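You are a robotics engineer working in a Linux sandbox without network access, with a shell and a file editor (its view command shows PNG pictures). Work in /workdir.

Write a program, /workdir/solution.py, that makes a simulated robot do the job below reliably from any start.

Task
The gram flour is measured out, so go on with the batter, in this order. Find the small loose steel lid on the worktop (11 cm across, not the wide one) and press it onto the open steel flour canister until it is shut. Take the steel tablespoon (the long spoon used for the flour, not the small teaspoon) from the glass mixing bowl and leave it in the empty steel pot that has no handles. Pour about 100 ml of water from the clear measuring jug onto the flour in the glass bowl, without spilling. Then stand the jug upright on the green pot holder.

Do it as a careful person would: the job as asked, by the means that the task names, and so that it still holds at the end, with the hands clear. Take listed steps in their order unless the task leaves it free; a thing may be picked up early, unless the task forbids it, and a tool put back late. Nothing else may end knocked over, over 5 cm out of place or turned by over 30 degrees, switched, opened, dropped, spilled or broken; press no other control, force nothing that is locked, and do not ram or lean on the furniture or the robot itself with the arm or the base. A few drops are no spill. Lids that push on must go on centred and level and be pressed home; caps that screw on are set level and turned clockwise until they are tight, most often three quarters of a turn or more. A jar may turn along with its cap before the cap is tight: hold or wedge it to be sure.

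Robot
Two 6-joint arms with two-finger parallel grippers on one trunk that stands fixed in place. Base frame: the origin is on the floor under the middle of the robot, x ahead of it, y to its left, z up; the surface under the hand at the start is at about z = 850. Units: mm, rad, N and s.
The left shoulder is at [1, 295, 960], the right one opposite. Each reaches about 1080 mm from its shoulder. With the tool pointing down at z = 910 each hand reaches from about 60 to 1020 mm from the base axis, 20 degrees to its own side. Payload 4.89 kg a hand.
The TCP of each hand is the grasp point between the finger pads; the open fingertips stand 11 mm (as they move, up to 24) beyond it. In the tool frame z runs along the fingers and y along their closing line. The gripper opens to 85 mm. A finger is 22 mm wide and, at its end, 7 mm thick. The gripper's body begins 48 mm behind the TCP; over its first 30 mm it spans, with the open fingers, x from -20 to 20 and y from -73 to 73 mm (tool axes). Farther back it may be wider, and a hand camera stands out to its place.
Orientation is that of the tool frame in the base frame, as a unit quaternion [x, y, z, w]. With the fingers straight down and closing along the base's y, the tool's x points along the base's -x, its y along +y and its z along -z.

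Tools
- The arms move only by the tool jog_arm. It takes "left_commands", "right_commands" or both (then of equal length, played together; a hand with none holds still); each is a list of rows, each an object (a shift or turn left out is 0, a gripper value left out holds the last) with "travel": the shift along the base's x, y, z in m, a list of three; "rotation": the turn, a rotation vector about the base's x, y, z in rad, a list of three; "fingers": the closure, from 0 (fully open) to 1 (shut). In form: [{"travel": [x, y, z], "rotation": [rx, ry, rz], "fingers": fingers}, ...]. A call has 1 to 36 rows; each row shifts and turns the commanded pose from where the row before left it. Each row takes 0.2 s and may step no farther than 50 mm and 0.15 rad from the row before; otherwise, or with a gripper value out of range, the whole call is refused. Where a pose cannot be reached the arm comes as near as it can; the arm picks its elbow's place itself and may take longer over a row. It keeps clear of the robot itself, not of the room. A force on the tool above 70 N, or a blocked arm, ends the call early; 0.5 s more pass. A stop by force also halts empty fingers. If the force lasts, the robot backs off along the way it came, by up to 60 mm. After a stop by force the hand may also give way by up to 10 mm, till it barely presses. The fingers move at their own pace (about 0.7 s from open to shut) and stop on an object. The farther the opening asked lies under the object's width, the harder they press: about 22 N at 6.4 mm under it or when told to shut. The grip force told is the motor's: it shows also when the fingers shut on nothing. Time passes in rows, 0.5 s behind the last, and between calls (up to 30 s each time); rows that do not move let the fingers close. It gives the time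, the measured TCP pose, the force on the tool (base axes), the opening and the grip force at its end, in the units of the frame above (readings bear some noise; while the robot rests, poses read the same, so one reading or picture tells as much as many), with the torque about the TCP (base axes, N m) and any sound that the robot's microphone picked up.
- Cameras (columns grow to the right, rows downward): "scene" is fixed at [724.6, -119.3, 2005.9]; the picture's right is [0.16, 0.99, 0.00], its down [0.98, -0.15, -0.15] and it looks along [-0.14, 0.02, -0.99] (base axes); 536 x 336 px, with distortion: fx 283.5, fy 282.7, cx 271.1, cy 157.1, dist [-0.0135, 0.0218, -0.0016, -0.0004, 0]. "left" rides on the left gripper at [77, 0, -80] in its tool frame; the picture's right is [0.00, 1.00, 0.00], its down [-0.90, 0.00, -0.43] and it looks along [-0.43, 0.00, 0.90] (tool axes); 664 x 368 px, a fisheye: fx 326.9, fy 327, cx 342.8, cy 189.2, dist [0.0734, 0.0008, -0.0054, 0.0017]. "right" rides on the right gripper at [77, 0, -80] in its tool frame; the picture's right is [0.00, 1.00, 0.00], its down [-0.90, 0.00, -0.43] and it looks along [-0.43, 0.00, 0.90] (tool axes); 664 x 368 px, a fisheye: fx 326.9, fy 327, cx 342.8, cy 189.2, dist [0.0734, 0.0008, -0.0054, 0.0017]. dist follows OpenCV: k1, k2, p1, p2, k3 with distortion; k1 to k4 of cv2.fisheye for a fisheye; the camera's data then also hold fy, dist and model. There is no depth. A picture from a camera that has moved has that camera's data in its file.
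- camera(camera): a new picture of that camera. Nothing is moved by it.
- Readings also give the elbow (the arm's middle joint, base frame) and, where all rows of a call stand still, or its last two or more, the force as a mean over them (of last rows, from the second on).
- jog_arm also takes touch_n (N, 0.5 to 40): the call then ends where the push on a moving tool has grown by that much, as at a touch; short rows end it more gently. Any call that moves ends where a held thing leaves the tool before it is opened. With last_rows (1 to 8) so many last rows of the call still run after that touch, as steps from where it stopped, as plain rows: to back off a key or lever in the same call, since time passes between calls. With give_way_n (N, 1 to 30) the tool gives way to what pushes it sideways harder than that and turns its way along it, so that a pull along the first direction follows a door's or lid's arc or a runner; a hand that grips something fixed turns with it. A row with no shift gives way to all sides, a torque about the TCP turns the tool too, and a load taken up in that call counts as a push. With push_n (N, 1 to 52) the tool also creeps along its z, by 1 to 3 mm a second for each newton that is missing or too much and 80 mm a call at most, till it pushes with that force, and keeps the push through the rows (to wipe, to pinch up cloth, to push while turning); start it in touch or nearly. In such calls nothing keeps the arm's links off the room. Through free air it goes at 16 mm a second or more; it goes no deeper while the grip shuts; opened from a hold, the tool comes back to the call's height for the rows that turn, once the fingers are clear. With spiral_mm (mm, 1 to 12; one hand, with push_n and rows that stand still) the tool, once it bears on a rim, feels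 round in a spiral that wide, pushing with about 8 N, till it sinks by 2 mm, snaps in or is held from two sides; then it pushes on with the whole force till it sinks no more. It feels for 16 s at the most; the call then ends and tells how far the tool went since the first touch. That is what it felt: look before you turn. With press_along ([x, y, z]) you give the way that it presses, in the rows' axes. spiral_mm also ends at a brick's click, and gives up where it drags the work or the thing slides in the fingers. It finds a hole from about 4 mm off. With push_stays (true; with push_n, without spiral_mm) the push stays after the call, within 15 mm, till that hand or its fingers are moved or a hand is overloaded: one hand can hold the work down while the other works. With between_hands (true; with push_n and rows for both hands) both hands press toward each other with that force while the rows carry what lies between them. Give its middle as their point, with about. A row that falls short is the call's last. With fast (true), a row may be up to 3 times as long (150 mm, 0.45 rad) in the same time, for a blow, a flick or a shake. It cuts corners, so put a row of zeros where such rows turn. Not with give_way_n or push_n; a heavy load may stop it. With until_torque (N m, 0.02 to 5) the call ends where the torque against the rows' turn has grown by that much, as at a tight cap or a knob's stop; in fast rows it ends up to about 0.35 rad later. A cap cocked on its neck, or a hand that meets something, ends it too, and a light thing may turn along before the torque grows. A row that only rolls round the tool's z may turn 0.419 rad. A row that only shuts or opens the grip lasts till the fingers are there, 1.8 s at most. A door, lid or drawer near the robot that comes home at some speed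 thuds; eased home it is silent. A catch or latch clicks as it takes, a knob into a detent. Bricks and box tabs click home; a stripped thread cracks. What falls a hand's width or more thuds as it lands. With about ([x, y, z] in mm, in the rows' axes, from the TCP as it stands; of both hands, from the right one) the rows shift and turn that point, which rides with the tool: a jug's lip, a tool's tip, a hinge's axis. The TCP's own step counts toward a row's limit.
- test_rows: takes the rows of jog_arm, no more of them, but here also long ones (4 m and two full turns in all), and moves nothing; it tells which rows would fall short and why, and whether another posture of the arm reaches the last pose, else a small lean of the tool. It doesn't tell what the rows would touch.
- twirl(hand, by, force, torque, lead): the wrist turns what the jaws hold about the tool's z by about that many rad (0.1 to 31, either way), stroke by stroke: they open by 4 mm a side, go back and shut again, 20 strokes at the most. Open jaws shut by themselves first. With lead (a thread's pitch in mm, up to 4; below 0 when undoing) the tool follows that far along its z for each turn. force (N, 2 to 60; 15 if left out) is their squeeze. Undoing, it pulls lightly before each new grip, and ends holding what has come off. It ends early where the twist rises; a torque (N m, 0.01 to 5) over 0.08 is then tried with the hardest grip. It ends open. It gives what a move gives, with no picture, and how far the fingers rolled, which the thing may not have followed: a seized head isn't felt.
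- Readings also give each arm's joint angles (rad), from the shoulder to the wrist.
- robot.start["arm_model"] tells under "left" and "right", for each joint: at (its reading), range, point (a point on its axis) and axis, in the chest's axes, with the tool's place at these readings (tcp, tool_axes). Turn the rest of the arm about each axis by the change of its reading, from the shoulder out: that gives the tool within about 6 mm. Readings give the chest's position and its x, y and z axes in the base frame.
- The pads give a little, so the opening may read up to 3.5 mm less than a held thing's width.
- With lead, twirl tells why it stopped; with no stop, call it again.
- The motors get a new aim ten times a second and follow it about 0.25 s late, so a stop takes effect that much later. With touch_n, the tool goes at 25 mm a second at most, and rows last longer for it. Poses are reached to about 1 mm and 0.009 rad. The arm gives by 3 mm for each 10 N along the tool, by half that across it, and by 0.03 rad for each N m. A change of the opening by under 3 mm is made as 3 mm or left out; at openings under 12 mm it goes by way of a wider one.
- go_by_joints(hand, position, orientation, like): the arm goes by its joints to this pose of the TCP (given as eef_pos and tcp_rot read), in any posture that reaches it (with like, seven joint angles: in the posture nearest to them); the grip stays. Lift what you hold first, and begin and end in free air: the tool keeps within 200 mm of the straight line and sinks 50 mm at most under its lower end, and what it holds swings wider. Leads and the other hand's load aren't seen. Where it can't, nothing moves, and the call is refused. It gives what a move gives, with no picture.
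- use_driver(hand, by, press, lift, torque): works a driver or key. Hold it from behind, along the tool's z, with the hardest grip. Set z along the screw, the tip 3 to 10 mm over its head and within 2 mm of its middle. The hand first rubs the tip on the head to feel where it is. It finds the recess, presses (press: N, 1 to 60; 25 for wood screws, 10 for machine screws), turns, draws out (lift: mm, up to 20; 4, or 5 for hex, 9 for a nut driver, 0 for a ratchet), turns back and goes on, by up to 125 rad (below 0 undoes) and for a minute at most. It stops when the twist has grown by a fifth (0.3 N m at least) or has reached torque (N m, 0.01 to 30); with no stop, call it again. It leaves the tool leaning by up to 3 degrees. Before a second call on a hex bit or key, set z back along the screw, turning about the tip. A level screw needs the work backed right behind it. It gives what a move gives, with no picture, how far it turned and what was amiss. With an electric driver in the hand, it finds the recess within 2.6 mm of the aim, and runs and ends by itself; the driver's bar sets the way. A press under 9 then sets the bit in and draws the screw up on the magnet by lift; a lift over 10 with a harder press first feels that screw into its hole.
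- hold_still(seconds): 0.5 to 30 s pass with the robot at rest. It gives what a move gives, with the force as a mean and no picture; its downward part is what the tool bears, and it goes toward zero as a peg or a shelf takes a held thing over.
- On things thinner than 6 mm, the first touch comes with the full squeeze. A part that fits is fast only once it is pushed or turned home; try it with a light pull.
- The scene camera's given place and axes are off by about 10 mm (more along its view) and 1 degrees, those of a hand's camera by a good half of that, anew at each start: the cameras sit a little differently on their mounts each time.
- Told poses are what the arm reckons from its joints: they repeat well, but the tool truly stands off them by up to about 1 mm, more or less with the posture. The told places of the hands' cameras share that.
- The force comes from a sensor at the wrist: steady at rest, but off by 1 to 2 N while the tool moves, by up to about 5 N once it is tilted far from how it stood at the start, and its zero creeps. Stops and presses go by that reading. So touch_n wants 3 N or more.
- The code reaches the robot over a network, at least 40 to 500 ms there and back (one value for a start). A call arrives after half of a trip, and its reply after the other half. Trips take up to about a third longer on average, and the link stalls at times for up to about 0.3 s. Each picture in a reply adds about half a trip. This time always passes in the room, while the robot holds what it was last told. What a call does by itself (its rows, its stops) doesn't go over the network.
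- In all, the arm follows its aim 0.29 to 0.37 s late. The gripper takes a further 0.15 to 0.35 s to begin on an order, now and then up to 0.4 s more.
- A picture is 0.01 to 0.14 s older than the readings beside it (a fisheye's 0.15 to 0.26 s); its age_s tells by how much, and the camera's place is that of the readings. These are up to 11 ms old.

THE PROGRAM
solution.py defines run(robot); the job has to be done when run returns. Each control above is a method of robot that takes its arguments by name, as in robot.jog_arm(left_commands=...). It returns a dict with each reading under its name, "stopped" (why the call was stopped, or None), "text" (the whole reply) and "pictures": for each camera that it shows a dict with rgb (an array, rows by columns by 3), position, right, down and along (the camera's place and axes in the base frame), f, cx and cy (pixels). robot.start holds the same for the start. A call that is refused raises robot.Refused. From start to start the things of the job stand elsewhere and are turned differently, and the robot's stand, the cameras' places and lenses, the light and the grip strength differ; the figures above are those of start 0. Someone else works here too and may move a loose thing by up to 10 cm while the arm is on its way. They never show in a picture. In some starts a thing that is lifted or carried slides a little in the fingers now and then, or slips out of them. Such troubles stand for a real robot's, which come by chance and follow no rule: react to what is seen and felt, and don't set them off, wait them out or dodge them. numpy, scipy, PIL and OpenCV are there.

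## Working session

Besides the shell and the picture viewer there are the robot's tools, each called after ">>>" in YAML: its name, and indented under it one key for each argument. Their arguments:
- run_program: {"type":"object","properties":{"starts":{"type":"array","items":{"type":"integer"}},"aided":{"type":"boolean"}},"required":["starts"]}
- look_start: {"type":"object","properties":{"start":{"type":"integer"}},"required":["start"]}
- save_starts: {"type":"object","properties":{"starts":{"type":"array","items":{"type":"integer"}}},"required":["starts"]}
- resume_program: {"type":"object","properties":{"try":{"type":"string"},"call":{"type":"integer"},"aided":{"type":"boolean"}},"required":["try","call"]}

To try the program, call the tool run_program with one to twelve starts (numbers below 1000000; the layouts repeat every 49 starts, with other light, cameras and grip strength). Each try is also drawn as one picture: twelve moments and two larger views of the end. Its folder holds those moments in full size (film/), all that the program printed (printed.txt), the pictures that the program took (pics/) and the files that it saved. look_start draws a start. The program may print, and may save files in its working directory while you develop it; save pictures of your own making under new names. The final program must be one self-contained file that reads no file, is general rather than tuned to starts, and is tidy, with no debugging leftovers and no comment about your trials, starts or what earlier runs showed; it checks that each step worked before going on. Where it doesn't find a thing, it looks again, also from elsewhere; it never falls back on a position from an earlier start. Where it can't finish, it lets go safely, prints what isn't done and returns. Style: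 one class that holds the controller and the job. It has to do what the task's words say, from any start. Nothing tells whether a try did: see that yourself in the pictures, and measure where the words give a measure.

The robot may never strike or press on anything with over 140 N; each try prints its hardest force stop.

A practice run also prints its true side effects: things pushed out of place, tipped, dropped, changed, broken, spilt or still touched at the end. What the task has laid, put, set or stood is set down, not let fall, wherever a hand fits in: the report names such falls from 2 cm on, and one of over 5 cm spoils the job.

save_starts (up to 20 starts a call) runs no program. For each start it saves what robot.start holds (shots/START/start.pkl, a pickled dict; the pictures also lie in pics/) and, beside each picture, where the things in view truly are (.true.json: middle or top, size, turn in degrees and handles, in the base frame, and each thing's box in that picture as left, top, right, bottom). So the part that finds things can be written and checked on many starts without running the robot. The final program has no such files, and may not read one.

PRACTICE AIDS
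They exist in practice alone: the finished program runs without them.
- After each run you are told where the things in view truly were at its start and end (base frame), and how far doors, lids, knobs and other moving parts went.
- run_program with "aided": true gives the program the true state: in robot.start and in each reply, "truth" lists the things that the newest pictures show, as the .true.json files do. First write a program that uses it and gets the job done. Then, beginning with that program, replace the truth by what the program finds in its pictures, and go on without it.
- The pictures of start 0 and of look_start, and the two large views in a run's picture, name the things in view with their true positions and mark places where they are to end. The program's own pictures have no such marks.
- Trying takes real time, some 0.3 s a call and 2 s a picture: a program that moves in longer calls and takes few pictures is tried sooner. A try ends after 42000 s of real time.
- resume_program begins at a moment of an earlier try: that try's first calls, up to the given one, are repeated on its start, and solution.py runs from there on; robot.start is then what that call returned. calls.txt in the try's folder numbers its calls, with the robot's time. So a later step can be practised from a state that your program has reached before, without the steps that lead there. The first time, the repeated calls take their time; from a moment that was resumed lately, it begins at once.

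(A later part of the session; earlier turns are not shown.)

```bash
cd /workdir/dev; sed -n 420,850p main.py
```

```text
def fit_handle(views, guess):
    """The tip, bearing and pitch of the spoon's handle near a guess of them, and how well they fit."""
    return fit_edges(lambda x: [(view, handle_outline(x[:3], x[3], x[4])) for view in views],
                     guess, (5, 5, 5, 5, 5), (7, 4, 2.5, 2.5))


def spot_handle(views, vessel, centre, sides=np.arange(0, 360, 1.5)):
    """The tip, bearing and pitch of a spoon's handle that sticks out over a vessel's rim, or None."""
    side, beyond, skew, slope = (grid.ravel() for grid in np.meshgrid(
        sides, np.arange(14, 60, 5.0), np.arange(-27, 28, 9.0), (0.5, 0.77)))
    radius = RIMS[vessel][-1] + beyond
    tips = centre + np.column_stack([radius * np.cos(np.radians(side)), radius * np.sin(np.radians(side)),
                                     HEIGHT[vessel] + slope * beyond])
    score = 0
    for view in views:
        edge, within, around = (handle_outline(tips, side + skew, 26.0, width) for width in (9.2, 4, 14))
        contrast = pick(view["bright"], project(view, within)) - pick(view["bright"], project(view, around))
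        score = score + alignment(view, edge) + 0.5 * contrast.mean(1)
    fits = [fit_handle(views, np.r_[tips[i], side[i] + skew[i], 26]) for i in np.argsort(-score)[:3]]
    handle, quality = max(fits, key=lambda fit: fit[1])
    return handle if quality > 0.45 else None


def on_jug(points, foot, way):
    """Points of the jug's own frame, for a jug that stands there with its spout that way."""
    return foot + points @ turned(Z, way).T


def jug_rim(half=178.0, spout=11.6):
    angles = np.linspace(-half, half, round(half / 2) + 1)
    return ring(np.zeros(3), RIMS["jug"][0] + spout * np.exp(-(angles / 17.5) ** 2), HEIGHT["jug"], 0, half)


def fit_jug(views, foot, way):
    """The jug's foot and the bearing of its spout near a guess of them, and how well they fit."""
    values, quality = fit_edges(lambda x: [(view, on_jug(jug_rim(), x[:3], x[3])) for view in views],
                                np.r_[foot, way], (4, 4, 3 if len(views) > 1 else 0.3, 5))
    return values[:3], values[3], quality


def spout_way(views, foot):
    """The rough bearing of the jug's spout, told by the spout and by the handle opposite."""
    ways = np.arange(0, 360, 4.0)

    def all_round(points):
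        return np.array([on_jug(points, foot, way) for way in ways])

    def handle(aside):
        return all_round(np.linspace([-86, aside, 135], [-62, aside, 135], 8))

    score = 0
    for view in views:
        score = score + alignment(view, all_round(jug_rim(32))) - alignment(view, all_round(jug_rim(16, 0)))
        for sign in (-1, 1):
            sheen = pick(view["grey"], project(view, handle(5 * sign))).mean(1).clip(0, 0.5)
            score = score + (alignment(view, handle(11.8 * sign)) + sheen) / 2
    return ways[score.argmax()]


def water_in_jug(views, foot):
    """The water in the standing jug in ml, from the height of its surface over its floor; None if unclear."""
    floor, depths = 3.1, []

    def bore(level):
        return 47.8 + 0.073 * level

    for view in views:
        side = bearing(view["position"] - foot)
        base, sure = fit_edges(lambda x: [(view, ring(at_height(x, foot[2]), bore(floor), floor, side, 72))],
                               foot[:2], (4, 4), (5, 2.5, 2.5))
        base, levels = at_height(base, foot[2]), np.arange(20, 110, 0.5)
        score = alignment(view, np.array([ring(base, bore(level), level, side, 120) for level in levels]))
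        (level,), clear = fit_edges(lambda x: [(view, ring(base, bore(x[0]), x[0], side, 120))],
                                    [levels[score.argmax()]], [3], (3, 2.5))
        if sure > 0.5 and clear > 0.4:
            depths.append(level)
    if len(depths) < 2 or np.ptp(depths) > 1.6:
        return None
    return np.pi * (bore(np.mean(depths)) ** 3 - bore(floor) ** 3) / (3 * 0.073) / 1000


# Planning grips

def lid_hands(side, centre, tilt=0.0, standoff=0.0):
    """Both hands' poses on the lid: the right one on that side, the left one opposite and raised by tilt."""
    Q = turned(np.cross(Z, heading(side)), tilt)
    return {hand: (centre + Q @ ((LID_GRIP[0] + standoff) * heading(way) + LID_GRIP[1] * Z), Q @ leaning(way, LID_LEAN))
            for hand, way in (("right", side), ("left", side + 180))}


def lid_course(side, lid, canister, standoff):
    """The hands' poses at the corners of the lid's way to the canister."""
    rim = canister + HEIGHT["canister"] * Z
    return [lid_hands(side, *place, standoff) for place in
            ((lid + 150 * Z, 0), (lid, 0), (lid + 150 * Z, 0), (rim + 100 * Z, 0), (rim, LID_TILT), (rim, 0))]


def lid_sides(lid, canister):
    """The sides from which the right hand may take the lid, best first: clear of the canister and in reach."""
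    balls = np.array([(0, sign * y, z, r) for sign in (-1, 1) for y, z, r in ((56, -40, 20), (54, -70, 20), (42, 0, 12))]
                     + [(0, 0, -100, 43), (77, 0, -88, 30), (45, 0, -100, 28)])

    def merit(side):
        room = min((apart((p + balls[:, :3] @ R.T).T, canister) - 52 - balls[:, 3]).min()
                   for standoff in (0, 8) for p, R in lid_hands(side, lid, 0, standoff).values())
        reach = min(leeway(hand, [poses[hand] for poses in lid_course(side, lid, canister, 0)]) for hand in HANDS)
        return min(30, room, 2 * reach + 12) - 0.05 * abs(side + 70)

    return sorted(range(-180, 20, 3), key=merit, reverse=True)


def rim_pinch(angle, lean, sign, height):
    """A grip on the jug's wall, in the jug's frame: so far round from the spout, leaning along the wall."""
    out = heading(angle)
    along = sign * np.cross(Z, out)
    back = unit(Z + 0.09 * out) * np.cos(np.radians(lean)) + along * np.sin(np.radians(lean))
    return 56 * out + height * Z, frame(-back, along)


def holding(grip, foot, way):
    """The tool's pose for that grip on an upright jug."""
    return on_jug(grip[0], foot, way), turned(Z, way) @ grip[1]


def tipping(grip, bowl, tilt):
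    """The tool's pose for that grip with the jug tilted so far; its lip is over the flour before any water runs."""
    forward = heading(POUR_WAY)
    Q = turned(np.cross(Z, forward), tilt) @ turned(Z, POUR_WAY)
    short, height = (np.interp(tilt, (28, 38, 48, 60, 70), values)
                     for values in ((70, 35, 10, 10, 10), (228, 185, 150, 128, 115)))
    lip = bowl - 10 * forward - short * X + height * Z
    return lip + Q @ (grip[0] - JUG_LIP), Q @ grip[1]


def tilt_that_keeps(ml):
    """The tool's tilt at which the jug keeps so much water."""
    return 57.7 + (412 - ml) / 21.8


def jug_course(foot, way, goal, turn, u):
    """The jug's foot and bearing part of the way to a goal; it turns mostly once it has left its place."""
    return foot + u * (goal - foot), way + u * u * turn


def plan_jug_carry(foot, way, goal, turns, others):
    """An upright grip and one of these turns that keep the arm in reach and the handle off the other things."""
    def merit(plan):
        grip, turn = plan
        course = [jug_course(foot, way, goal, turn, u) for u in np.linspace(0, 1, 11)]
        poses = [raised(holding(grip, *place), 30) for place in course]
        bulk = np.array([p + R @ part - place[0] for (p, R), place in zip(poses, course)
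                         for part in ((107, 0, -90), (0, 73, -60), (0, -73, -60))])
        room = min(apart(base - 100 * heading(spout), other) - radius
                   for base, spout in course[1:] for other, radius in others)
        return (10 * min(20, leeway("right", [backed(poses[0], 40)] + poses) - 10) + 5 * min(25, room)
                + bulk[:, 1].min() - 0.3 * bulk[:, 0].max() - 0.2 * abs(turn))

    grips = [rim_pinch(side * angle, 0, sign, 110) for angle in (65, 90, 115, 140) for side in (-1, 1) for sign in (-1, 1)]
    return max(((grip, turn) for grip in grips for turn in turns), key=merit)


class Cook:
    """Drives the two arms and does the job."""

    def __init__(self, robot):
        self.robot = robot
        self.state = dict(robot.start)
        self.aim = {hand: self.pose(hand) for hand in HANDS}
        self.mount = {camera: np.zeros(6) for camera in HANDS + ("scene",)}
        self.scene = None
        self.at = {}  # where each thing was last seen
        self.spout = 0.0  # the bearing of the jug's spout
        self.pinch = 0.0  # the opening at which the fingers closed on the jug's wall
        # The lid between the hands: each hand's side, the lid's middle and tilt, and the trim of each hand's aim.
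        self.sides, self.lid, self.trim, self.rest_force = {}, None, {}, 0.0
        self.snapped = False  # whether the lid was heard going home

    def work(self):
        steps = [(self.close_canister, "press the lid onto the canister"),
                 (self.move_spoon, "leave the tablespoon in the pot"),
                 (self.pour_water, "pour 100 ml of water onto the flour"),
                 (self.stand_jug, "stand the jug on the pot holder")]
        for done, (step, _) in enumerate(steps):
            try:
                step()
            except (RuntimeError, self.robot.Refused) as trouble:
                print(f"Stopped: {trouble}. Not done: {'; '.join(task for _, task in steps[done:])}.")
                with suppress(self.robot.Refused):
                    self.let_go()
                break
        with suppress(self.robot.Refused):
            self.park(*HANDS)

    # Readings and motion

    def pose(self, hand):
        return (np.array(self.state[hand + "_eef_pos"], float),
                Rotation.from_quat(self.state[hand + "_tcp_rot"]).as_matrix())

    def force(self, hand):
        return np.array(self.state[hand + "_force"], float)

    def width(self):
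        return self.state["right_gripper_width"]

    def holds(self):
        """Whether something is pinched in the right hand."""
        return 1.5 < self.width() < 25 and self.state["right_grip_force"] > 5

    def rows(self, paths):
        """The commands that take the hands from where they are aimed through these poses."""
        return {hand + "_commands": [{"travel": ((p - p0) / 1000).tolist(), "rotation": rotvec(R @ R0.T).tolist()}
                                     for (p0, R0), (p, R) in zip([self.aim[hand]] + path, path)]
                for hand, path in paths.items()}

    def play(self, paths, fingers=None, **options):
        """Runs the hands through these poses, one to a row. Gives the reason if they did not get there."""
        stop = None
        while not stop and any(paths.values()):
            lead = shares(max(rows_between(self.aim[hand], path[0], 49, 0.145) for hand, path in paths.items()))
            paths = {hand: straight(self.aim[hand], path[0], lead) + path[1:] for hand, path in paths.items()}
            commands = self.rows({hand: path[:36] for hand, path in paths.items()})
            if fingers is not None:
                for rows in commands.values():
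                    rows[0]["fingers"] = fingers
            self.state.update(self.robot.jog_arm(**commands, **options))
            stop = self.state["stopped"]
            self.snapped |= "heard: snap" in self.state["text"]
            for hand, path in paths.items():
                self.aim[hand], paths[hand] = path[:36][-1], path[36:]
                gap = np.linalg.norm(self.pose(hand)[0] - self.aim[hand][0]) - 0.6 * np.linalg.norm(self.force(hand))
                if self.state["stopped"] or gap > 4:
                    self.aim[hand] = self.pose(hand)
                if gap > 15 and not stop and not paths[hand]:
                    stop = "out of reach"
        return stop

    def move(self, goals, step=35.0, rest=0, **options):
        """Moves the hands straight to these poses, by so many mm a row."""
        parts = shares(max(rows_between(self.aim[hand], goal, step, 0.1) for hand, goal in goals.items()), rest=rest)
        return self.play({hand: straight(self.aim[hand], goal, parts) for hand, goal in goals.items()}, **options)

    def shift(self, hand, by, **options):
        return self.move({hand: (self.aim[hand][0] + by, self.aim[hand][1])}, **options)

    def settle(self, goals):
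        """Moves to these poses in free air and takes out what the arms are off by."""
        self.move(goals, step=25, rest=1)
        self.aim.update({hand: self.pose(hand) for hand in goals})
        self.move(goals, rest=1)

    def travel(self, goals, fingers=None):
        """Takes the hands to these poses, high over the things on the worktop."""
        count = 1
        for hand, goal in goals.items():
            path = [self.aim[hand]] + sweep(hand, self.aim[hand], goal, 20)
            turn = max(np.linalg.norm(rotvec(b[1] @ a[1].T)) for a, b in zip(path, path[1:]))
            count = max(count, 20 * turn / 0.13, np.linalg.norm(goal[0] - path[0][0]) / 45)
        stop = self.play({hand: sweep(hand, self.aim[hand], goal, count) + [goal] * 2
                          for hand, goal in goals.items()}, fingers)
        self.aim.update({hand: self.pose(hand) for hand in goals})
        return stop

    def grip(self, hand, fingers):
        self.play({hand: [self.aim[hand]] * 3}, fingers)

    def withdraw(self, *hands):
        """Draws the hands back along their fingers till they are over everything on the worktop."""
        self.aim.update({hand: self.pose(hand) for hand in hands})
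        goals = {hand: backed(self.aim[hand], np.clip(TOP + 230 - self.aim[hand][0][2], 0, 230)) for hand in hands}
        for _ in range(3):
            if not self.move(goals, step=15):
                return

    def park(self, *hands, aside=420.0):
        if min(self.pose(hand)[0][2] for hand in hands) < TOP + 175:
            self.withdraw(*hands)
        self.travel({hand: (np.array([410.0, aside if hand == "left" else -aside, TOP + 470]), leaning(180, 0))
                     for hand in hands}, 0.0)

    def carry_along(self, path):
        """Takes what the right hand holds through these poses. False if it was lost or met something."""
        for _ in range(4):
            stop = self.play({"right": path})
            if not stop or "left the tool" not in stop or not self.holds():
                return not stop and self.holds()
            path = path[np.argmin([rows_between(self.aim["right"], pose, 50, 0.15) for pose in path]):]
        return False

    def carry(self, goal, step, rest=0):
        parts = shares(rows_between(self.aim["right"], goal, step, 0.07), ease=True, rest=rest)
        return self.carry_along(straight(self.aim["right"], goal, parts))

    def touch_down(self, height, touches=1):
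        """Lowers the right hand toward that height till what it holds touches."""
        low = (at_height(self.aim["right"][0], height), self.aim["right"][1])
        for _ in range(touches):
            if not (self.holds() and self.move({"right": low}, step=3, touch_n=4)):
                break

    def release(self, fingers):
        self.grip("right", fingers)
        self.withdraw("right")

    def let_go(self):
        """Puts down whatever is still held."""
        if self.lid is not None:
            self.put_lid_back()
        elif self.holds():
            self.touch_down(TOP + 25)
            self.release(0.5)

    # Looking

    def view(self, camera):
        self.state.update(self.robot.camera(camera=camera))
        return remounted(make_view(self.state["pictures"][camera]), self.mount[camera])

    def look(self, hand, target, distance, side=0.0, slant=GAZE):
        """A view of the target, from a side counted from that of the hand's shoulder."""
        pose = viewpoint(hand, target, distance, side, slant)
        if pose is not None:
            self.travel({hand: pose}, 0.0)
        return self.view(hand)

    def survey(self, aside):
        self.park(*HANDS, aside=aside)
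        self.scene = self.view("scene")

    def watch(self, name, hand, guess, side=0.0):
        """Looks for a thing near a guess till it is seen twice in one place. Gives that place or None."""
        for looks in range(5):
            distance = 300 if name in ("lid", "canister", "pot") else 340
            view = self.look(hand, guess + 0.7 * HEIGHT[name] * Z, distance, side, 25 if guess[0] > 650 else GAZE)
            place = spot(name, [view], guess)
            if place is None or (looks and apart(place, guess) < 5):
                return place
            guess = place
        return None

    def glance(self, name):
        """Looks for a thing from afar with the left hand, while the right one is busy over it."""
        place = spot(name, [self.look("left", self.at[name], 560, -20, 42)], self.at[name])
        self.park("left")
        return place

    def has_moved(self, name, seen, by):
        """Whether the thing is seen that far from where it was; if so, notes its new place."""
        moved = seen is not None and apart(seen, self.at[name]) > by
        if moved:
            self.at[name] = seen
        return moved

    def find(self, name, hand, decoys=()):
        """Finds a thing where it was last seen, or else where the scene camera suggests, or else all over."""
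        taken = [self.at[other] for other in ("canister", "pot", "bowl") if other != name and other in self.at]

        def free(place):
            return place is not None and all(apart(place, other) > 45 for other in taken + list(decoys))

        for attempt, (aside, side) in enumerate(((420, 0), (420, -40), (520, 40))):
            if attempt or self.scene is None:
                self.survey(aside)
            guesses = [self.at[name]] if name in self.at else []
            guesses += [place for _, place in candidates([self.scene], name, (680, 30, TOP), 480, 3.0, 4 + attempt)]
            if attempt:
                guesses += [np.array([x, y, TOP]) for y in range(-280, 400, 200) for x in (450, 660, 870)]
            for guess in filter(free, guesses):
                place = self.watch(name, hand, guess, side)
                if free(place):
                    self.at[name] = place
                    return place
        raise RuntimeError(f"the {name} was not found")

    def calibrate(self, hand):
        """Learns how the hand's camera sits by looking at the canister's rim from several sides."""
        for attempt in range(3):
            canister = self.find("canister", hand)
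            views = [self.look(hand, canister + HEIGHT["canister"] * Z, distance + 15 * attempt, side, slant)
                     for distance, side, slant in ((300, 0, 15), (180, -90, 27), (170, 0, 32), (180, 90, 27))]
            mount = fit_mount(views, canister)
            if mount is not None:
                self.mount[hand] = mount
                return
            del self.at["canister"]
        raise RuntimeError(f"the {hand} camera could not be calibrated")

    # The lid. It is wider than a gripper opens, so each hand's two fingertips bear on one side of it.

    def close_canister(self):
        self.calibrate("right")
        self.park("right")
        self.calibrate("left")
        for _ in range(5):
            if self.take_lid() and self.seat_lid():
                self.press_lid()
                return
            self.put_lid_back()
            self.park("right")
        raise RuntimeError("the lid could not be set on the canister")

    def lid_hands(self, centre, tilt=0.0, standoff=0.0):
        return lid_hands(self.sides["right"], centre, tilt, standoff)

    def choose_sides(self, lid, canister):
        """Picks the best grip on the lid with which the arms stay clear of each other all the way."""
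        sides = lid_sides(lid, canister)

        def clear(side):
            course = lid_course(side, lid, canister, -4)
            paths = {hand: sweep(hand, self.aim[hand], course[0][hand], 12) + [poses[hand] for poses in course[1:]]
                     for hand in HANDS}
            return "would fall short" not in self.robot.test_rows(**self.rows(paths))["text"]

        side = next(filter(clear, sides[:25]), sides[0])
        self.sides = {"right": side, "left": side + 180}

    def steer_lid(self, course):
        """Runs the held lid through these places and tilts. False if the hands were stopped."""
        poses = [self.lid_hands(*place) for place in course]
        stop = self.play({hand: [(pose[hand][0] + self.trim[hand], pose[hand][1]) for pose in poses] for hand in HANDS})
        self.lid = course[-1]
        if stop:
            off = np.mean([self.pose(hand)[0] - poses[-1][hand][0] for hand in HANDS], axis=0)
            self.lid = (self.lid[0] + off, self.lid[1])
        return not stop

    def carry_lid(self, centre, tilt=0.0, step=1.0, rest=0):
        """Takes the lid straight there, going on after a stop only if it is still in the hands."""
        for _ in range(3):
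            start, tilted = self.lid
```

```bash
cd /workdir/dev; sed -n 850,1260p main.py
```

```text
            start, tilted = self.lid
            count = max(np.linalg.norm(centre - start), 1.2 * abs(tilt - tilted)) / step
            if self.steer_lid([(start + u * (centre - start), tilted + u * (tilt - tilted))
                               for u in shares(count, rest=rest)]):
                return True
            if self.held_lid([self.view(hand) for hand in HANDS]) is None:
                break
        return False

    def squeeze(self):
        """The force with which the hands press on the lid."""
        return self.force("left") @ heading(self.sides["left"]) - self.rest_force

    def squeeze_lid(self, newtons):
        for _ in range(4):
            lack = newtons - self.squeeze()
            if abs(lack) < 1.5:
                break
            for hand, side in self.sides.items():
                self.trim[hand] -= heading(side) * np.clip(lack / 4, -1.5, 1.5)
            if not self.steer_lid([self.lid] * 3):
                break

    def true_up_lid(self):
        """Takes out what the arms give under the squeeze, without changing it."""
        axis = heading(self.sides["right"])
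        off = {hand: pose[0] - self.pose(hand)[0] for hand, pose in self.lid_hands(*self.lid).items()}
        for hand in HANDS:
            self.trim[hand] += off[hand] - axis * ((off[hand] - off["left"]) @ axis)
        return self.steer_lid([self.lid] * 4)

    def held_lid(self, views):
        """Where the lid is seen to be, if it sits between the fingers as it should; else None."""
        centre, tilt = self.lid[0], self.lid[1] * np.cross(Z, heading(self.sides["right"]))
        seen = fit_lid(views, centre, tilt)
        if seen is None or apart(seen[0], centre) > 6 or abs(seen[0][2] - centre[2]) > 3.5:
            return None
        return seen[0] if np.linalg.norm(seen[1] - tilt) < 2.8 else None

    def take_lid(self):
        canister, lid = self.find("canister", "left"), self.find("lid", "left")
        self.choose_sides(lid, canister)
        axis = heading(self.sides["right"])
        self.travel(self.lid_hands(lid + 175 * Z, standoff=25), 0.0)
        self.settle(self.lid_hands(lid + 135 * Z, standoff=8))
        lid = spot("lid", [self.view("left")], lid, 30)
        if lid is None or apart(lid, self.at["lid"]) > 5:
            return False
        if self.move(self.lid_hands(lid + 30 * Z, standoff=8), step=5, rest=1, touch_n=6):
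            return False
        self.settle(self.lid_hands(lid + 30 * Z, standoff=8))
        seen = fit_lid([self.view(hand) for hand in HANDS], lid, doubt=0.1)
        if seen is None or apart(seen[0], lid) > 5:
            return False
        lid = at_height(seen[0], TOP)
        if self.move(self.lid_hands(lid, standoff=8), step=4, touch_n=6):
            return False
        self.shift("left", 10 * axis, step=2.5, rest=2)
        self.rest_force = self.force("left") @ -axis
        self.lid = (at_height(self.pose("left")[0], TOP) + LID_GRIP[0] * axis, 0.0)
        self.move({"right": self.lid_hands(self.lid[0], standoff=1.5)["right"]}, step=2, rest=1)
        self.trim = {hand: self.aim[hand][0] - pose[0] for hand, pose in self.lid_hands(*self.lid).items()}
        self.squeeze_lid(6)
        if not self.carry_lid(self.lid[0] + 8 * Z, step=2, rest=1):
            return False
        self.squeeze_lid(15)
        self.true_up_lid()
        return self.held_lid([self.view(hand) for hand in HANDS]) is not None

    def aim_lid(self):
        """Holds the lid over the canister, where both are in view. Gives the aim that centres it on the rim."""
        for _ in range(4):
            if not self.carry_lid(self.at["canister"] + (HEIGHT["canister"] + 100) * Z, step=15, rest=3):
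                return None
            views = [self.view(hand) for hand in HANDS]
            lid, before = self.held_lid(views), self.at["canister"]
            canister, quality = fit_mouth(views, before)
            if lid is None or quality < 0.42:
                return None
            self.at["canister"] = canister
            if quality > 0.5 and apart(canister, before) < 4:
                return canister + HEIGHT["canister"] * Z + self.lid[0] - lid
        return None

    def load(self):
        """The upward force on the held lid."""
        return sum(self.force(hand)[2] for hand in HANDS)

    def hook_lid(self, rim):
        """Hooks the lid's low edge over the rim and levels it while drawing it along, so that the canister follows
        and stays centred; then lowers it till it is felt to bear. False if an edge met the rim, or nothing was felt."""
        def hooked(drawn, tilt=LID_TILT, depth=3.0):
            return rim + drawn * heading(self.sides["left"]) + (52 * np.sin(np.radians(tilt)) - depth) * Z, tilt

        if not (self.carry_lid(*hooked(-7, 0, -20), step=12) and self.carry_lid(*hooked(-7, depth=-6), step=2.5, rest=3)
                and self.true_up_lid()):
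            return False
        free = self.load()
        if not (self.carry_lid(*hooked(-7), step=1.5) and self.carry_lid(*hooked(2), rest=2)):
            return False
        for tilt in (6, 5, 4, 3, 2, 1, 0):
            if not self.carry_lid(*hooked(10 - tilt, tilt, 3.5 - tilt / 16), step=0.4, rest=1) or self.load() > free + 3.5:
                return False
            for hand, (p, _) in self.lid_hands(*self.lid).items():
                self.trim[hand][2] += 0.6 * (p[2] - self.pose(hand)[0][2])
        if not (self.carry_lid(*hooked(9, 0, 4), rest=2) and self.true_up_lid()):
            return False
        for depth in (7, 10, 14, 15.5, 17):
            if not self.carry_lid(*hooked(9, 0, depth), rest=3):
                return False
            if self.snapped or self.load() > free + (3 if depth > 10 else 8):
                return True
        return False

    def lid_is_on(self, rim):
        """Whether the lid is seen to be down over the rim all round."""
        seen = fit_lid([self.view(hand) for hand in HANDS], self.lid[0])
        return seen is not None and seen[0][2] + 56 * np.radians(np.linalg.norm(seen[1])) < rim[2] - 3

    def unhook_lid(self, free):
        """Lifts the lid off the rim, rocking it if the canister's weight comes along. False if it stays stuck."""
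        low = self.lid[0]
        for _ in range(4):
            self.carry_lid(low + 12 * Z, step=1.5, rest=3)
            if self.load() > free - 1.9:
                self.carry_lid(low + 25 * Z, step=2)
                return True
            self.steer_lid([(low + 4 * Z, tilt) for tilt in (0, 2, 4, 0, -4, 0, 4, 0, -4, 0)])
        self.carry_lid(low, rest=2)
        return False

    def seat_lid(self):
        """Sets the lid on the canister and lets go of it there. False if it is still to be done."""
        if not self.carry_lid(at_height(self.lid[0], TOP + HEIGHT["canister"] + 20), step=15):
            return False
        for _ in range(3):
            rim = self.aim_lid()
            if rim is None:
                return False
            free = self.load()
            hooked = self.hook_lid(rim)
            self.at["canister"] = at_height(self.lid[0], TOP)
            if self.snapped or (hooked and self.lid_is_on(rim)) or not self.unhook_lid(free):
                self.release_lid()
                return True
            self.squeeze_lid(15)
        return False

    def release_lid(self):
        """Moves the hands apart, and then up over the canister."""
        self.aim.update({hand: self.pose(hand) for hand in HANDS})
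        self.lid = None
        self.move({hand: (self.aim[hand][0] + 9 * heading(side), leaning(side, LID_LEAN))
                   for hand, side in self.sides.items()}, step=3)
        self.lift_hands()

    def lift_hands(self):
        self.move({hand: (at_height(p, max(p[2], TOP + 195)), R) for hand, (p, R) in self.aim.items()}, step=12)

    def put_lid_back(self):
        """Sets the lid down where it was taken from, if it is still in the hands, and draws them back."""
        if self.lid is None:
            self.lift_hands()
            return
        seen = fit_lid([self.view(hand) for hand in HANDS], self.lid[0])
        if self.squeeze() > 4.5 if seen is None else seen[0][2] > TOP + 3:
            sunk = 3 if seen is None else self.lid[0][2] - seen[0][2]
            if apart(self.lid[0], self.at["lid"]) > 15:
                high = TOP + HEIGHT["canister"] + 25
                self.carry_lid(at_height(self.lid[0], max(self.lid[0][2], high)), step=10)
                self.carry_lid(at_height(self.at["lid"], high), step=12)
            self.carry_lid(at_height(self.lid[0], TOP + max(sunk, 0) + 1), step=8, rest=1)
        self.release_lid()

    def press_lid(self):
        """Presses the lid's middle with closed fingers till it snaps home or is felt to have sunk."""
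        self.park("right")
        over = (self.at["canister"] + (HEIGHT["canister"] + 42) * Z, leaning(self.sides["left"], 0))
        self.move({"left": raised(over, 60)}, fingers=1.0)

        def feel():
            self.settle({"left": over})
            touched = self.shift("left", -22 * Z, step=3, touch_n=4)
            return self.pose("left")[0][2] if touched else None

        now = feel()
        for newtons in (48, 52, 52):
            if now is None:
                break
            before = now
            self.play({"left": [self.aim["left"]] * 12}, push_n=newtons)
            self.aim["left"] = self.pose("left")
            self.shift("left", 35 * Z, step=8, rest=1)
            now = feel()
            if now is not None and (self.snapped or now < before - 0.7):
                break
        if now is None or now > TOP + HEIGHT["canister"] + 30:
            raise RuntimeError("the lid did not go home")
        self.park("left")

    # The spoon

    def move_spoon(self):
        self.find("pot holder", "right")
        self.find("pot", "right")
        for _ in range(5):
            lean = self.take_spoon()
            if lean is not None and self.lay_spoon(lean):
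                return
            self.let_go()
            self.withdraw("right")
        raise RuntimeError("the tablespoon could not be moved")

    def take_spoon(self):
        """Pinches the end of the handle by its edges and lifts it out. Gives the tool's lean, or None."""
        bowl = self.find("bowl", "right")
        views = [self.view("right")] + [self.look("right", bowl + 90 * Z, 270, side, 28) for side in (-45, 45)]
        handle = spot_handle(views, "bowl", bowl)
        if handle is None:
            return None

        def grasp(lean):
            along = heading(handle[3]) * np.cos(np.radians(handle[4])) + Z * np.sin(np.radians(handle[4]))
            return backed((handle[:3] - 17 * along, leaning(handle[3], lean)), -3)

        def lifted(lean):
            p, R = grasp(lean)
            return [(p + out * heading(handle[3]) + up * Z, R) for out, up in ((12, 15), (45, 90), (130, 180))]

        lean = next((lean for lean in range(0, 30, 3)
                     if leeway("right", [backed(grasp(lean), 90), grasp(lean)] + lifted(lean)) > 5), 30)
        self.travel({"right": backed(grasp(lean), 90)}, 0.45)
        self.settle({"right": backed(grasp(lean), 90)})
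        view = self.view("right")
        seen, quality = fit_handle([view], handle)
        if quality < 0.4 or apart(seen, handle) > 5:
            return None
        handle = fit_handle(views + [view], handle)[0]
        self.move({"right": backed(grasp(lean), 40)}, step=12)
        if self.move({"right": grasp(lean)}, step=5, touch_n=5):
            return None
        self.grip("right", 1.0)
        if self.holds() and all(self.carry(pose, step=step) for pose, step in zip(lifted(lean), (5, 15, 25))):
            return lean
        return None

    def lay_spoon(self, lean):
        """Stands the spoon's bowl in the pot with the handle over the rim, and checks that it stays there."""
        def merit(side):
            room = min(apart(pot + 110 * heading(side), self.at[name]) for name in ("canister", "pot holder"))
            return min(room, 150) - 0.1 * abs(wrapped(side - homeward("right", pot)))

        for _ in range(5):
            pot = self.at["pot"]
            side = max(range(-180, 180, 10), key=merit)
            over = (pot + 97 * heading(side) + 280 * Z, leaning(side, lean - 10))
            self.travel({"right": over})
            self.settle({"right": over})
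            seen = spot("pot", [self.view("right")], pot)
            if self.has_moved("pot", self.glance("pot") if seen is None else seen, 5):
                continue
            if not self.carry(raised(over, -115), step=20):
                return False
            self.touch_down(over[0][2] - 195)
            if not self.has_moved("pot", self.glance("pot"), 15):
                self.release(0.5)
                return self.spoon_in_pot(side)
            self.carry(over, step=15)
        return False

    def spoon_in_pot(self, side):
        """Whether the handle is seen to stick out of the pot, on that side or else on any."""
        for turns, spread in (((-35, 35), 45), ((-60, 0, 60), 180)):
            pot = self.find("pot", "right")
            target, way = pot + 60 * heading(side) + 90 * Z, wrapped(side - homeward("right", pot))
            views = [self.look("right", target, 210 + spread / 1.5, way + turn, 25) for turn in turns]
            if spot_handle(views, "pot", pot, side + np.arange(-spread, spread, 1.5)) is not None:
                return True
        return False

    # The jug

    def locate_jug(self, aside=0.0):
        """Finds the standing jug and the way that its spout points. Gives the water in it in ml, or None."""
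        decoys = []
        for attempt in range(4):
            foot = self.find("jug", "right", decoys)
            views = [self.view("right")]
            views += [self.look("right", foot + 70 * Z, 300, side + aside - 12 * attempt, 42) for side in (10, -55)]
            foot, way, quality = fit_jug(views, foot, spout_way(views, foot))
            if quality > 0.55:
                self.at["jug"], self.spout = at_height(foot, self.at["jug"][2]), wrapped(way)
                return water_in_jug(views[1:], self.at["jug"])
            if quality < 0.45:
                decoys.append(foot)
        raise RuntimeError("the jug was not seen clearly")

    def take_jug(self, grip):
        """Pinches the jug's wall. False if the jug is no longer there or the pinch is empty."""
        pose = holding(grip, self.at["jug"], self.spout)
        self.travel({"right": backed(pose, 130)}, 0.56)
        self.settle({"right": backed(pose, 75)})
        foot, way, quality = fit_jug([self.view("right")], self.at["jug"], self.spout)
        if quality > 0.3 and apart(foot, self.at["jug"]) < 5 and not self.move({"right": pose}, step=6, touch_n=5):
            self.grip("right", 1.0)
            self.pinch = self.width()
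            if self.holds():
                return True
            self.grip("right", 0.56)
        self.withdraw("right")
        return False

    def slack(self):
        """How much thinner the pinch has got, as it does when the jug's curved wall slides off the pads."""
        return max(self.pinch - self.width(), 0.0)

    def carry_jug(self, pose, step, rest=0):
        """False if the jug did not get there, or has slid too far to go on with it."""
        return self.carry(pose, step, rest) and self.slack() < SLACK

    def shift_jug(self, goal, turns, lift, onto=None):
        """Carries the jug upright to a place on the worktop, or onto the named thing, and stands it there."""
        foot, way = self.at["jug"], self.spout
        others = [(self.at[name], RIMS[name][-1]) for name in ("bowl", "pot")]
        grip, turn = plan_jug_carry(foot, way, goal, turns, others)
        if not self.take_jug(grip):
            return
        course = [raised(holding(grip, *jug_course(foot, way, goal, turn, u)), lift)
                  for u in shares(max(abs(turn) / 4.5, apart(foot, goal) / 16), ease=True, rest=2)]
        if self.carry_jug(raised(holding(grip, foot, way), lift), 10) and self.carry_along(course):
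            if onto and self.has_moved(onto, self.glance(onto), 15):
                goal = at_height(self.at[onto], goal[2])
                self.carry(raised(holding(grip, goal, way + turn), lift), 12)
            if lift > 45:
                self.carry(raised(holding(grip, goal, way + turn), 45), 12)
            self.at["jug"] = goal
        self.touch_down(self.at["jug"][2] + grip[0][2] - 3, touches=2)
        self.release(0.56)

    def pour_water(self):
        """Brings the jug to where the arm can pour from, then pours in goes and reads the level after each."""
        bowl = self.find("bowl", "right")
        full, meant, extra, unclear = None, None, 0.0, 0
        for _ in range(12):
            water = self.locate_jug(18 * (unclear % 4))
            unclear = unclear + 1 if water is None else 0
            if unclear > 2:
                water = meant  # the tilt of a whole pour is a measure too
            if water is not None:
                full = water if full is None else full
                if full - water > POUR_ML - 13:
                    print(f"Poured about {full - water:.0f} ml.")
                    return
                if meant is not None:
                    extra, meant = extra + np.clip(water - meant, 0, 30), None
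            stand, turn = bowl + [-150, -190, 0], wrapped(POUR_WAY - self.spout)
            if abs(turn) > 12 or apart(self.at["jug"], stand) > 25:
                self.shift_jug(stand, (turn, turn - np.copysign(360, turn)), 28)
            elif water is not None:
                if self.pour(bowl, tilt_that_keeps(full - POUR_ML - extra)):
                    meant = full - POUR_ML
                else:
                    bowl = self.find("bowl", "right")
        raise RuntimeError("the water could not be measured out")

    def pour(self, bowl, tilt):
        """Tips the jug so far over the bowl and stands it back. False if it was not tipped that far."""
        grip = rim_pinch(-153, 28, 1, 117)
        if not self.take_jug(grip):
            return False
        standing = holding(grip, self.at["jug"], self.spout)
        way = []

        def reach(pose, step, rest=0):
            way.append(pose)
            return self.carry_jug(pose, step, rest)

        def bowl_in_place():
            score, seen = candidates([self.view("right")], "bowl", bowl, 120, 1.25, 1)[0]
            return score > 1.1 and apart(seen, bowl) < 22

        tipped = (reach(raised(standing, 115), 12) and reach(tipping(grip, bowl, 28), 16, rest=2) and bowl_in_place()
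                  and reach(tipping(grip, bowl, 38), 16) and reach(tipping(grip, bowl, 48), 8, rest=1))
        slid = self.slack() > 0.15
        if tipped:
            tilt -= 0.45 + 1.5 * self.slack() if slid else 0  # a jug that has slid may hang steeper by that much
            tipped = self.carry_along([tipping(grip, bowl, 48 + u * (tilt - 48)) for u in shares(2 * (tilt - 48), rest=15)])
        else:
            way.pop()
        for pose in way[::-1]:
            if self.holds():
                self.carry(raised(pose, 0 if self.slack() < SLACK else 35), 16)
        if self.holds() and self.slack() < SLACK:
            self.carry(raised(standing, 45), 16)
        self.touch_down(standing[0][2] - 3, touches=2)
        self.release(0.62)
        return tipped and not slid

    def stand_jug(self):
        holder = self.find("pot holder", "right")
        for _ in range(4):
            self.shift_jug(holder + HEIGHT["pot holder"] * Z, range(-90, 91, 30), 110, "pot holder")
            holder = self.find("pot holder", "right")
            if apart(self.find("jug", "right"), holder) < 30:
                return
            self.locate_jug()
        raise RuntimeError("the jug could not be stood on the pot holder")


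def run(robot):
    Cook(robot).work()
```

```bash
cd /workdir; cat dev/h1.py; ls tries 2>/dev/null | tail -5; ls
```

```text
from w7 import *
from scipy.spatial.transform import Rotation
GRIP=m.rim_pinch(-153,28,1,117)
def data():
    D=[]
    for r in runs('0[34]*'):
        if r[:3] not in ('030','033','038','040','041','043'): continue
        try: L=log(r); Q=pours(r)
        except Exception: continue
        for p in Q:
            sl=p['w0']-p['W'][-2]; asked=p['tilt']+1.6*(sl>0.25); k=r[:3]
            cmd=asked-{'030':0.5*sl,'033':sl,'043':(0.45+1.5*sl)*(sl>0.15)}.get(k,1.6*(sl>0.25))
            e=[e for e in L[:p['n']+1] if e['tag']=='pour_water/pour']
            if e: D.append(dict(run=r,e=e[-1],extra=m.tilt_that_keeps(p['after'])-cmd,slack=sl,late=abs(p['W'][2]-p['W'][-1])>0.05,dz=p['z']-p['z0']))
    return D
def tool(e): return np.array(e['read']['right_eef_pos'],float),Rotation.from_quat(e['read']['right_tcp_rot']).as_matrix()
def V(e): return m.remounted(m.make_view(pic(e)),e['mount'])
def place(e,x,pts):
    p,R=tool(e); Q=R@GRIP[1].T; return p+(x[:3]+(pts-GRIP[0])@m.turned(x[3:6],1).T)@Q.T
if __name__=='__main__':
    D=data(); pickle.dump(D,open('/tmp/D.pkl','wb')); print(len(D))
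    ims=[]
    for d in [d for d in D if d['run'] in ('043_start539','043_start561')]:
        e=d['e']; v=V(e); x=np.array([0,0,0,0,-2,0.])
        # unwrap the outer wall
        A,H=np.meshgrid(np.arange(-170,-30,0.25),np.arange(150,-5,-0.25)); r=49.5+0.068*H
        P=np.dstack([r*np.cos(np.radians(A)),r*np.sin(np.radians(A)),H]); U=m.pick(v['rgb'],m.project(v,place(e,x,P.reshape(-1,3)).reshape(P.shape)))
        ims.append(U)
        im=big(pic(e),1.5,0.7); c=np.zeros(3)
        for cur in (m.jug_rim(),m.ring(c,49.5,0),m.ring(c,48,3.1)): dots(im,pic(e),place(e,x,cur),1.5)
        if len(ims)==1: keep=im
    M=np.zeros((620,1120+996,3),np.uint8); M[:,:1120]=np.hstack(ims); M[:552,1120:]=keep; cv2.imwrite('/tmp/a.png',cv2.resize(M,None,fx=.8,fy=.8)[...,::-1])
dev
pics
runs
shots
solution.py
start0
viz
```

```bash
cd /workdir; ls runs | tail -30 | tr '\n' ' '; grep -n -i -E "pour|water|slack" runs/043_start506/notes.txt | head -60; cat dev/w7.py
```

```text
040_start499 040_start5 041_start401 041_start486 041_start500 041_start501 041_start502 041_start503 041_start504 041_start505 041_start506 041_start58 043_start502 043_start506 043_start539 043_start540 043_start541 043_start542 043_start545 043_start547 043_start558 043_start559 043_start561 043_start562 044_start36 044_start501 044_start506 044_start540 044_start558 044_start562 47:  306   water_in_jug #48  = 357.60   
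50:  337 touch pour_water/shift_jug/touch_down  z 1320.1 960.3 w5.2
51:  340 touch pour_water/shift_jug/touch_down  z 1320.1 960.2 w5.2
56:  362   water_in_jug #54  = 356.68   
59:  419 touch pour_water/pour/touch_down  z 1320.1 969.7 w7.6
60:  424 touch pour_water/pour/touch_down  z 1320.1 969.6 w7.6
61:  430 > pour #56 ([1000.3  -81.6  850. ] 64.78) = False T[856, -259, 922] y75 t0 w32.0 
67:  448   water_in_jug #63  = 272.15   
70:  506 touch pour_water/pour/touch_down  z 1320.1 969.4 w7.6
71:  510 touch pour_water/pour/touch_down  z 1320.1 969.2 w7.6
72:  516 > pour #65 ([1000.2  -81.8  850. ] 64.78) = True T[860, -257, 922] y75 t0 w32.0 
76:  528   water_in_jug #70  = 235.15   
from common import *
import main as m, re
def pours(r):
    d='/workdir/runs/'+r; out=[]; last=None
    H=[l for l in open(d+'/held.txt')]
    for l in open(d+'/notes.txt'):
        if 'water_in_jug' in l and 'None' not in l:
            last=float(l.split('=')[1].split()[0])
            if out and out[-1]['after'] is None: out[-1]['after']=last
        if '> take_jug' in l: t0=float(l.split()[0]); w0=float(l.split('w')[-1])
        if '> pour #' in l:
            t1=float(l.split()[0]); rows=[h for h in H if t0<=float(h.split()[0])<=t1 and 'pour/' in h]
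            W=[float(re.search(r' w ([\d.]+)',h).group(1)) for h in rows]
            k=[i for i,h in enumerate(rows) if 'pour/carry_along' in h]
            if not k: continue
            k=k[0]; tilt=float(re.search(r'\] ([\d.]+)\)',l).group(1)); slid=w0-W[k-1]>0.25
            z=[float(re.search(r'\[([^\]]*)\]',h).group(1).split()[2]) for h in rows]
            out.append(dict(run=r,n=int(re.search(r'#(\d+)',l).group(1)),before=last,after=None,tilt=tilt-1.6*slid,W=W[:k+1],w0=w0,z=z[-1],z0=z[0],T=rows[k].split('T')[-1].strip()))
    return [p for p in out if p['after']]
P=[p for r in runs('0[34]*') if r[:3] in ('038','040','041') for p in pours(r)]
for p in P: p['err']=m.tilt_that_keeps(p['after'])-p['tilt']
if __name__=='__main__':
    for p in sorted(P,key=lambda p:p['err']): print(p['run'].replace('_start',':').ljust(8),p['n'],'%3.0f>%3.0f tilt %.1f err %+.1f'%(p['before'],p['after'],p['tilt'],p['err']),'w',*p['W'],'dz %.0f'%(p['z']-p['z0']))
```

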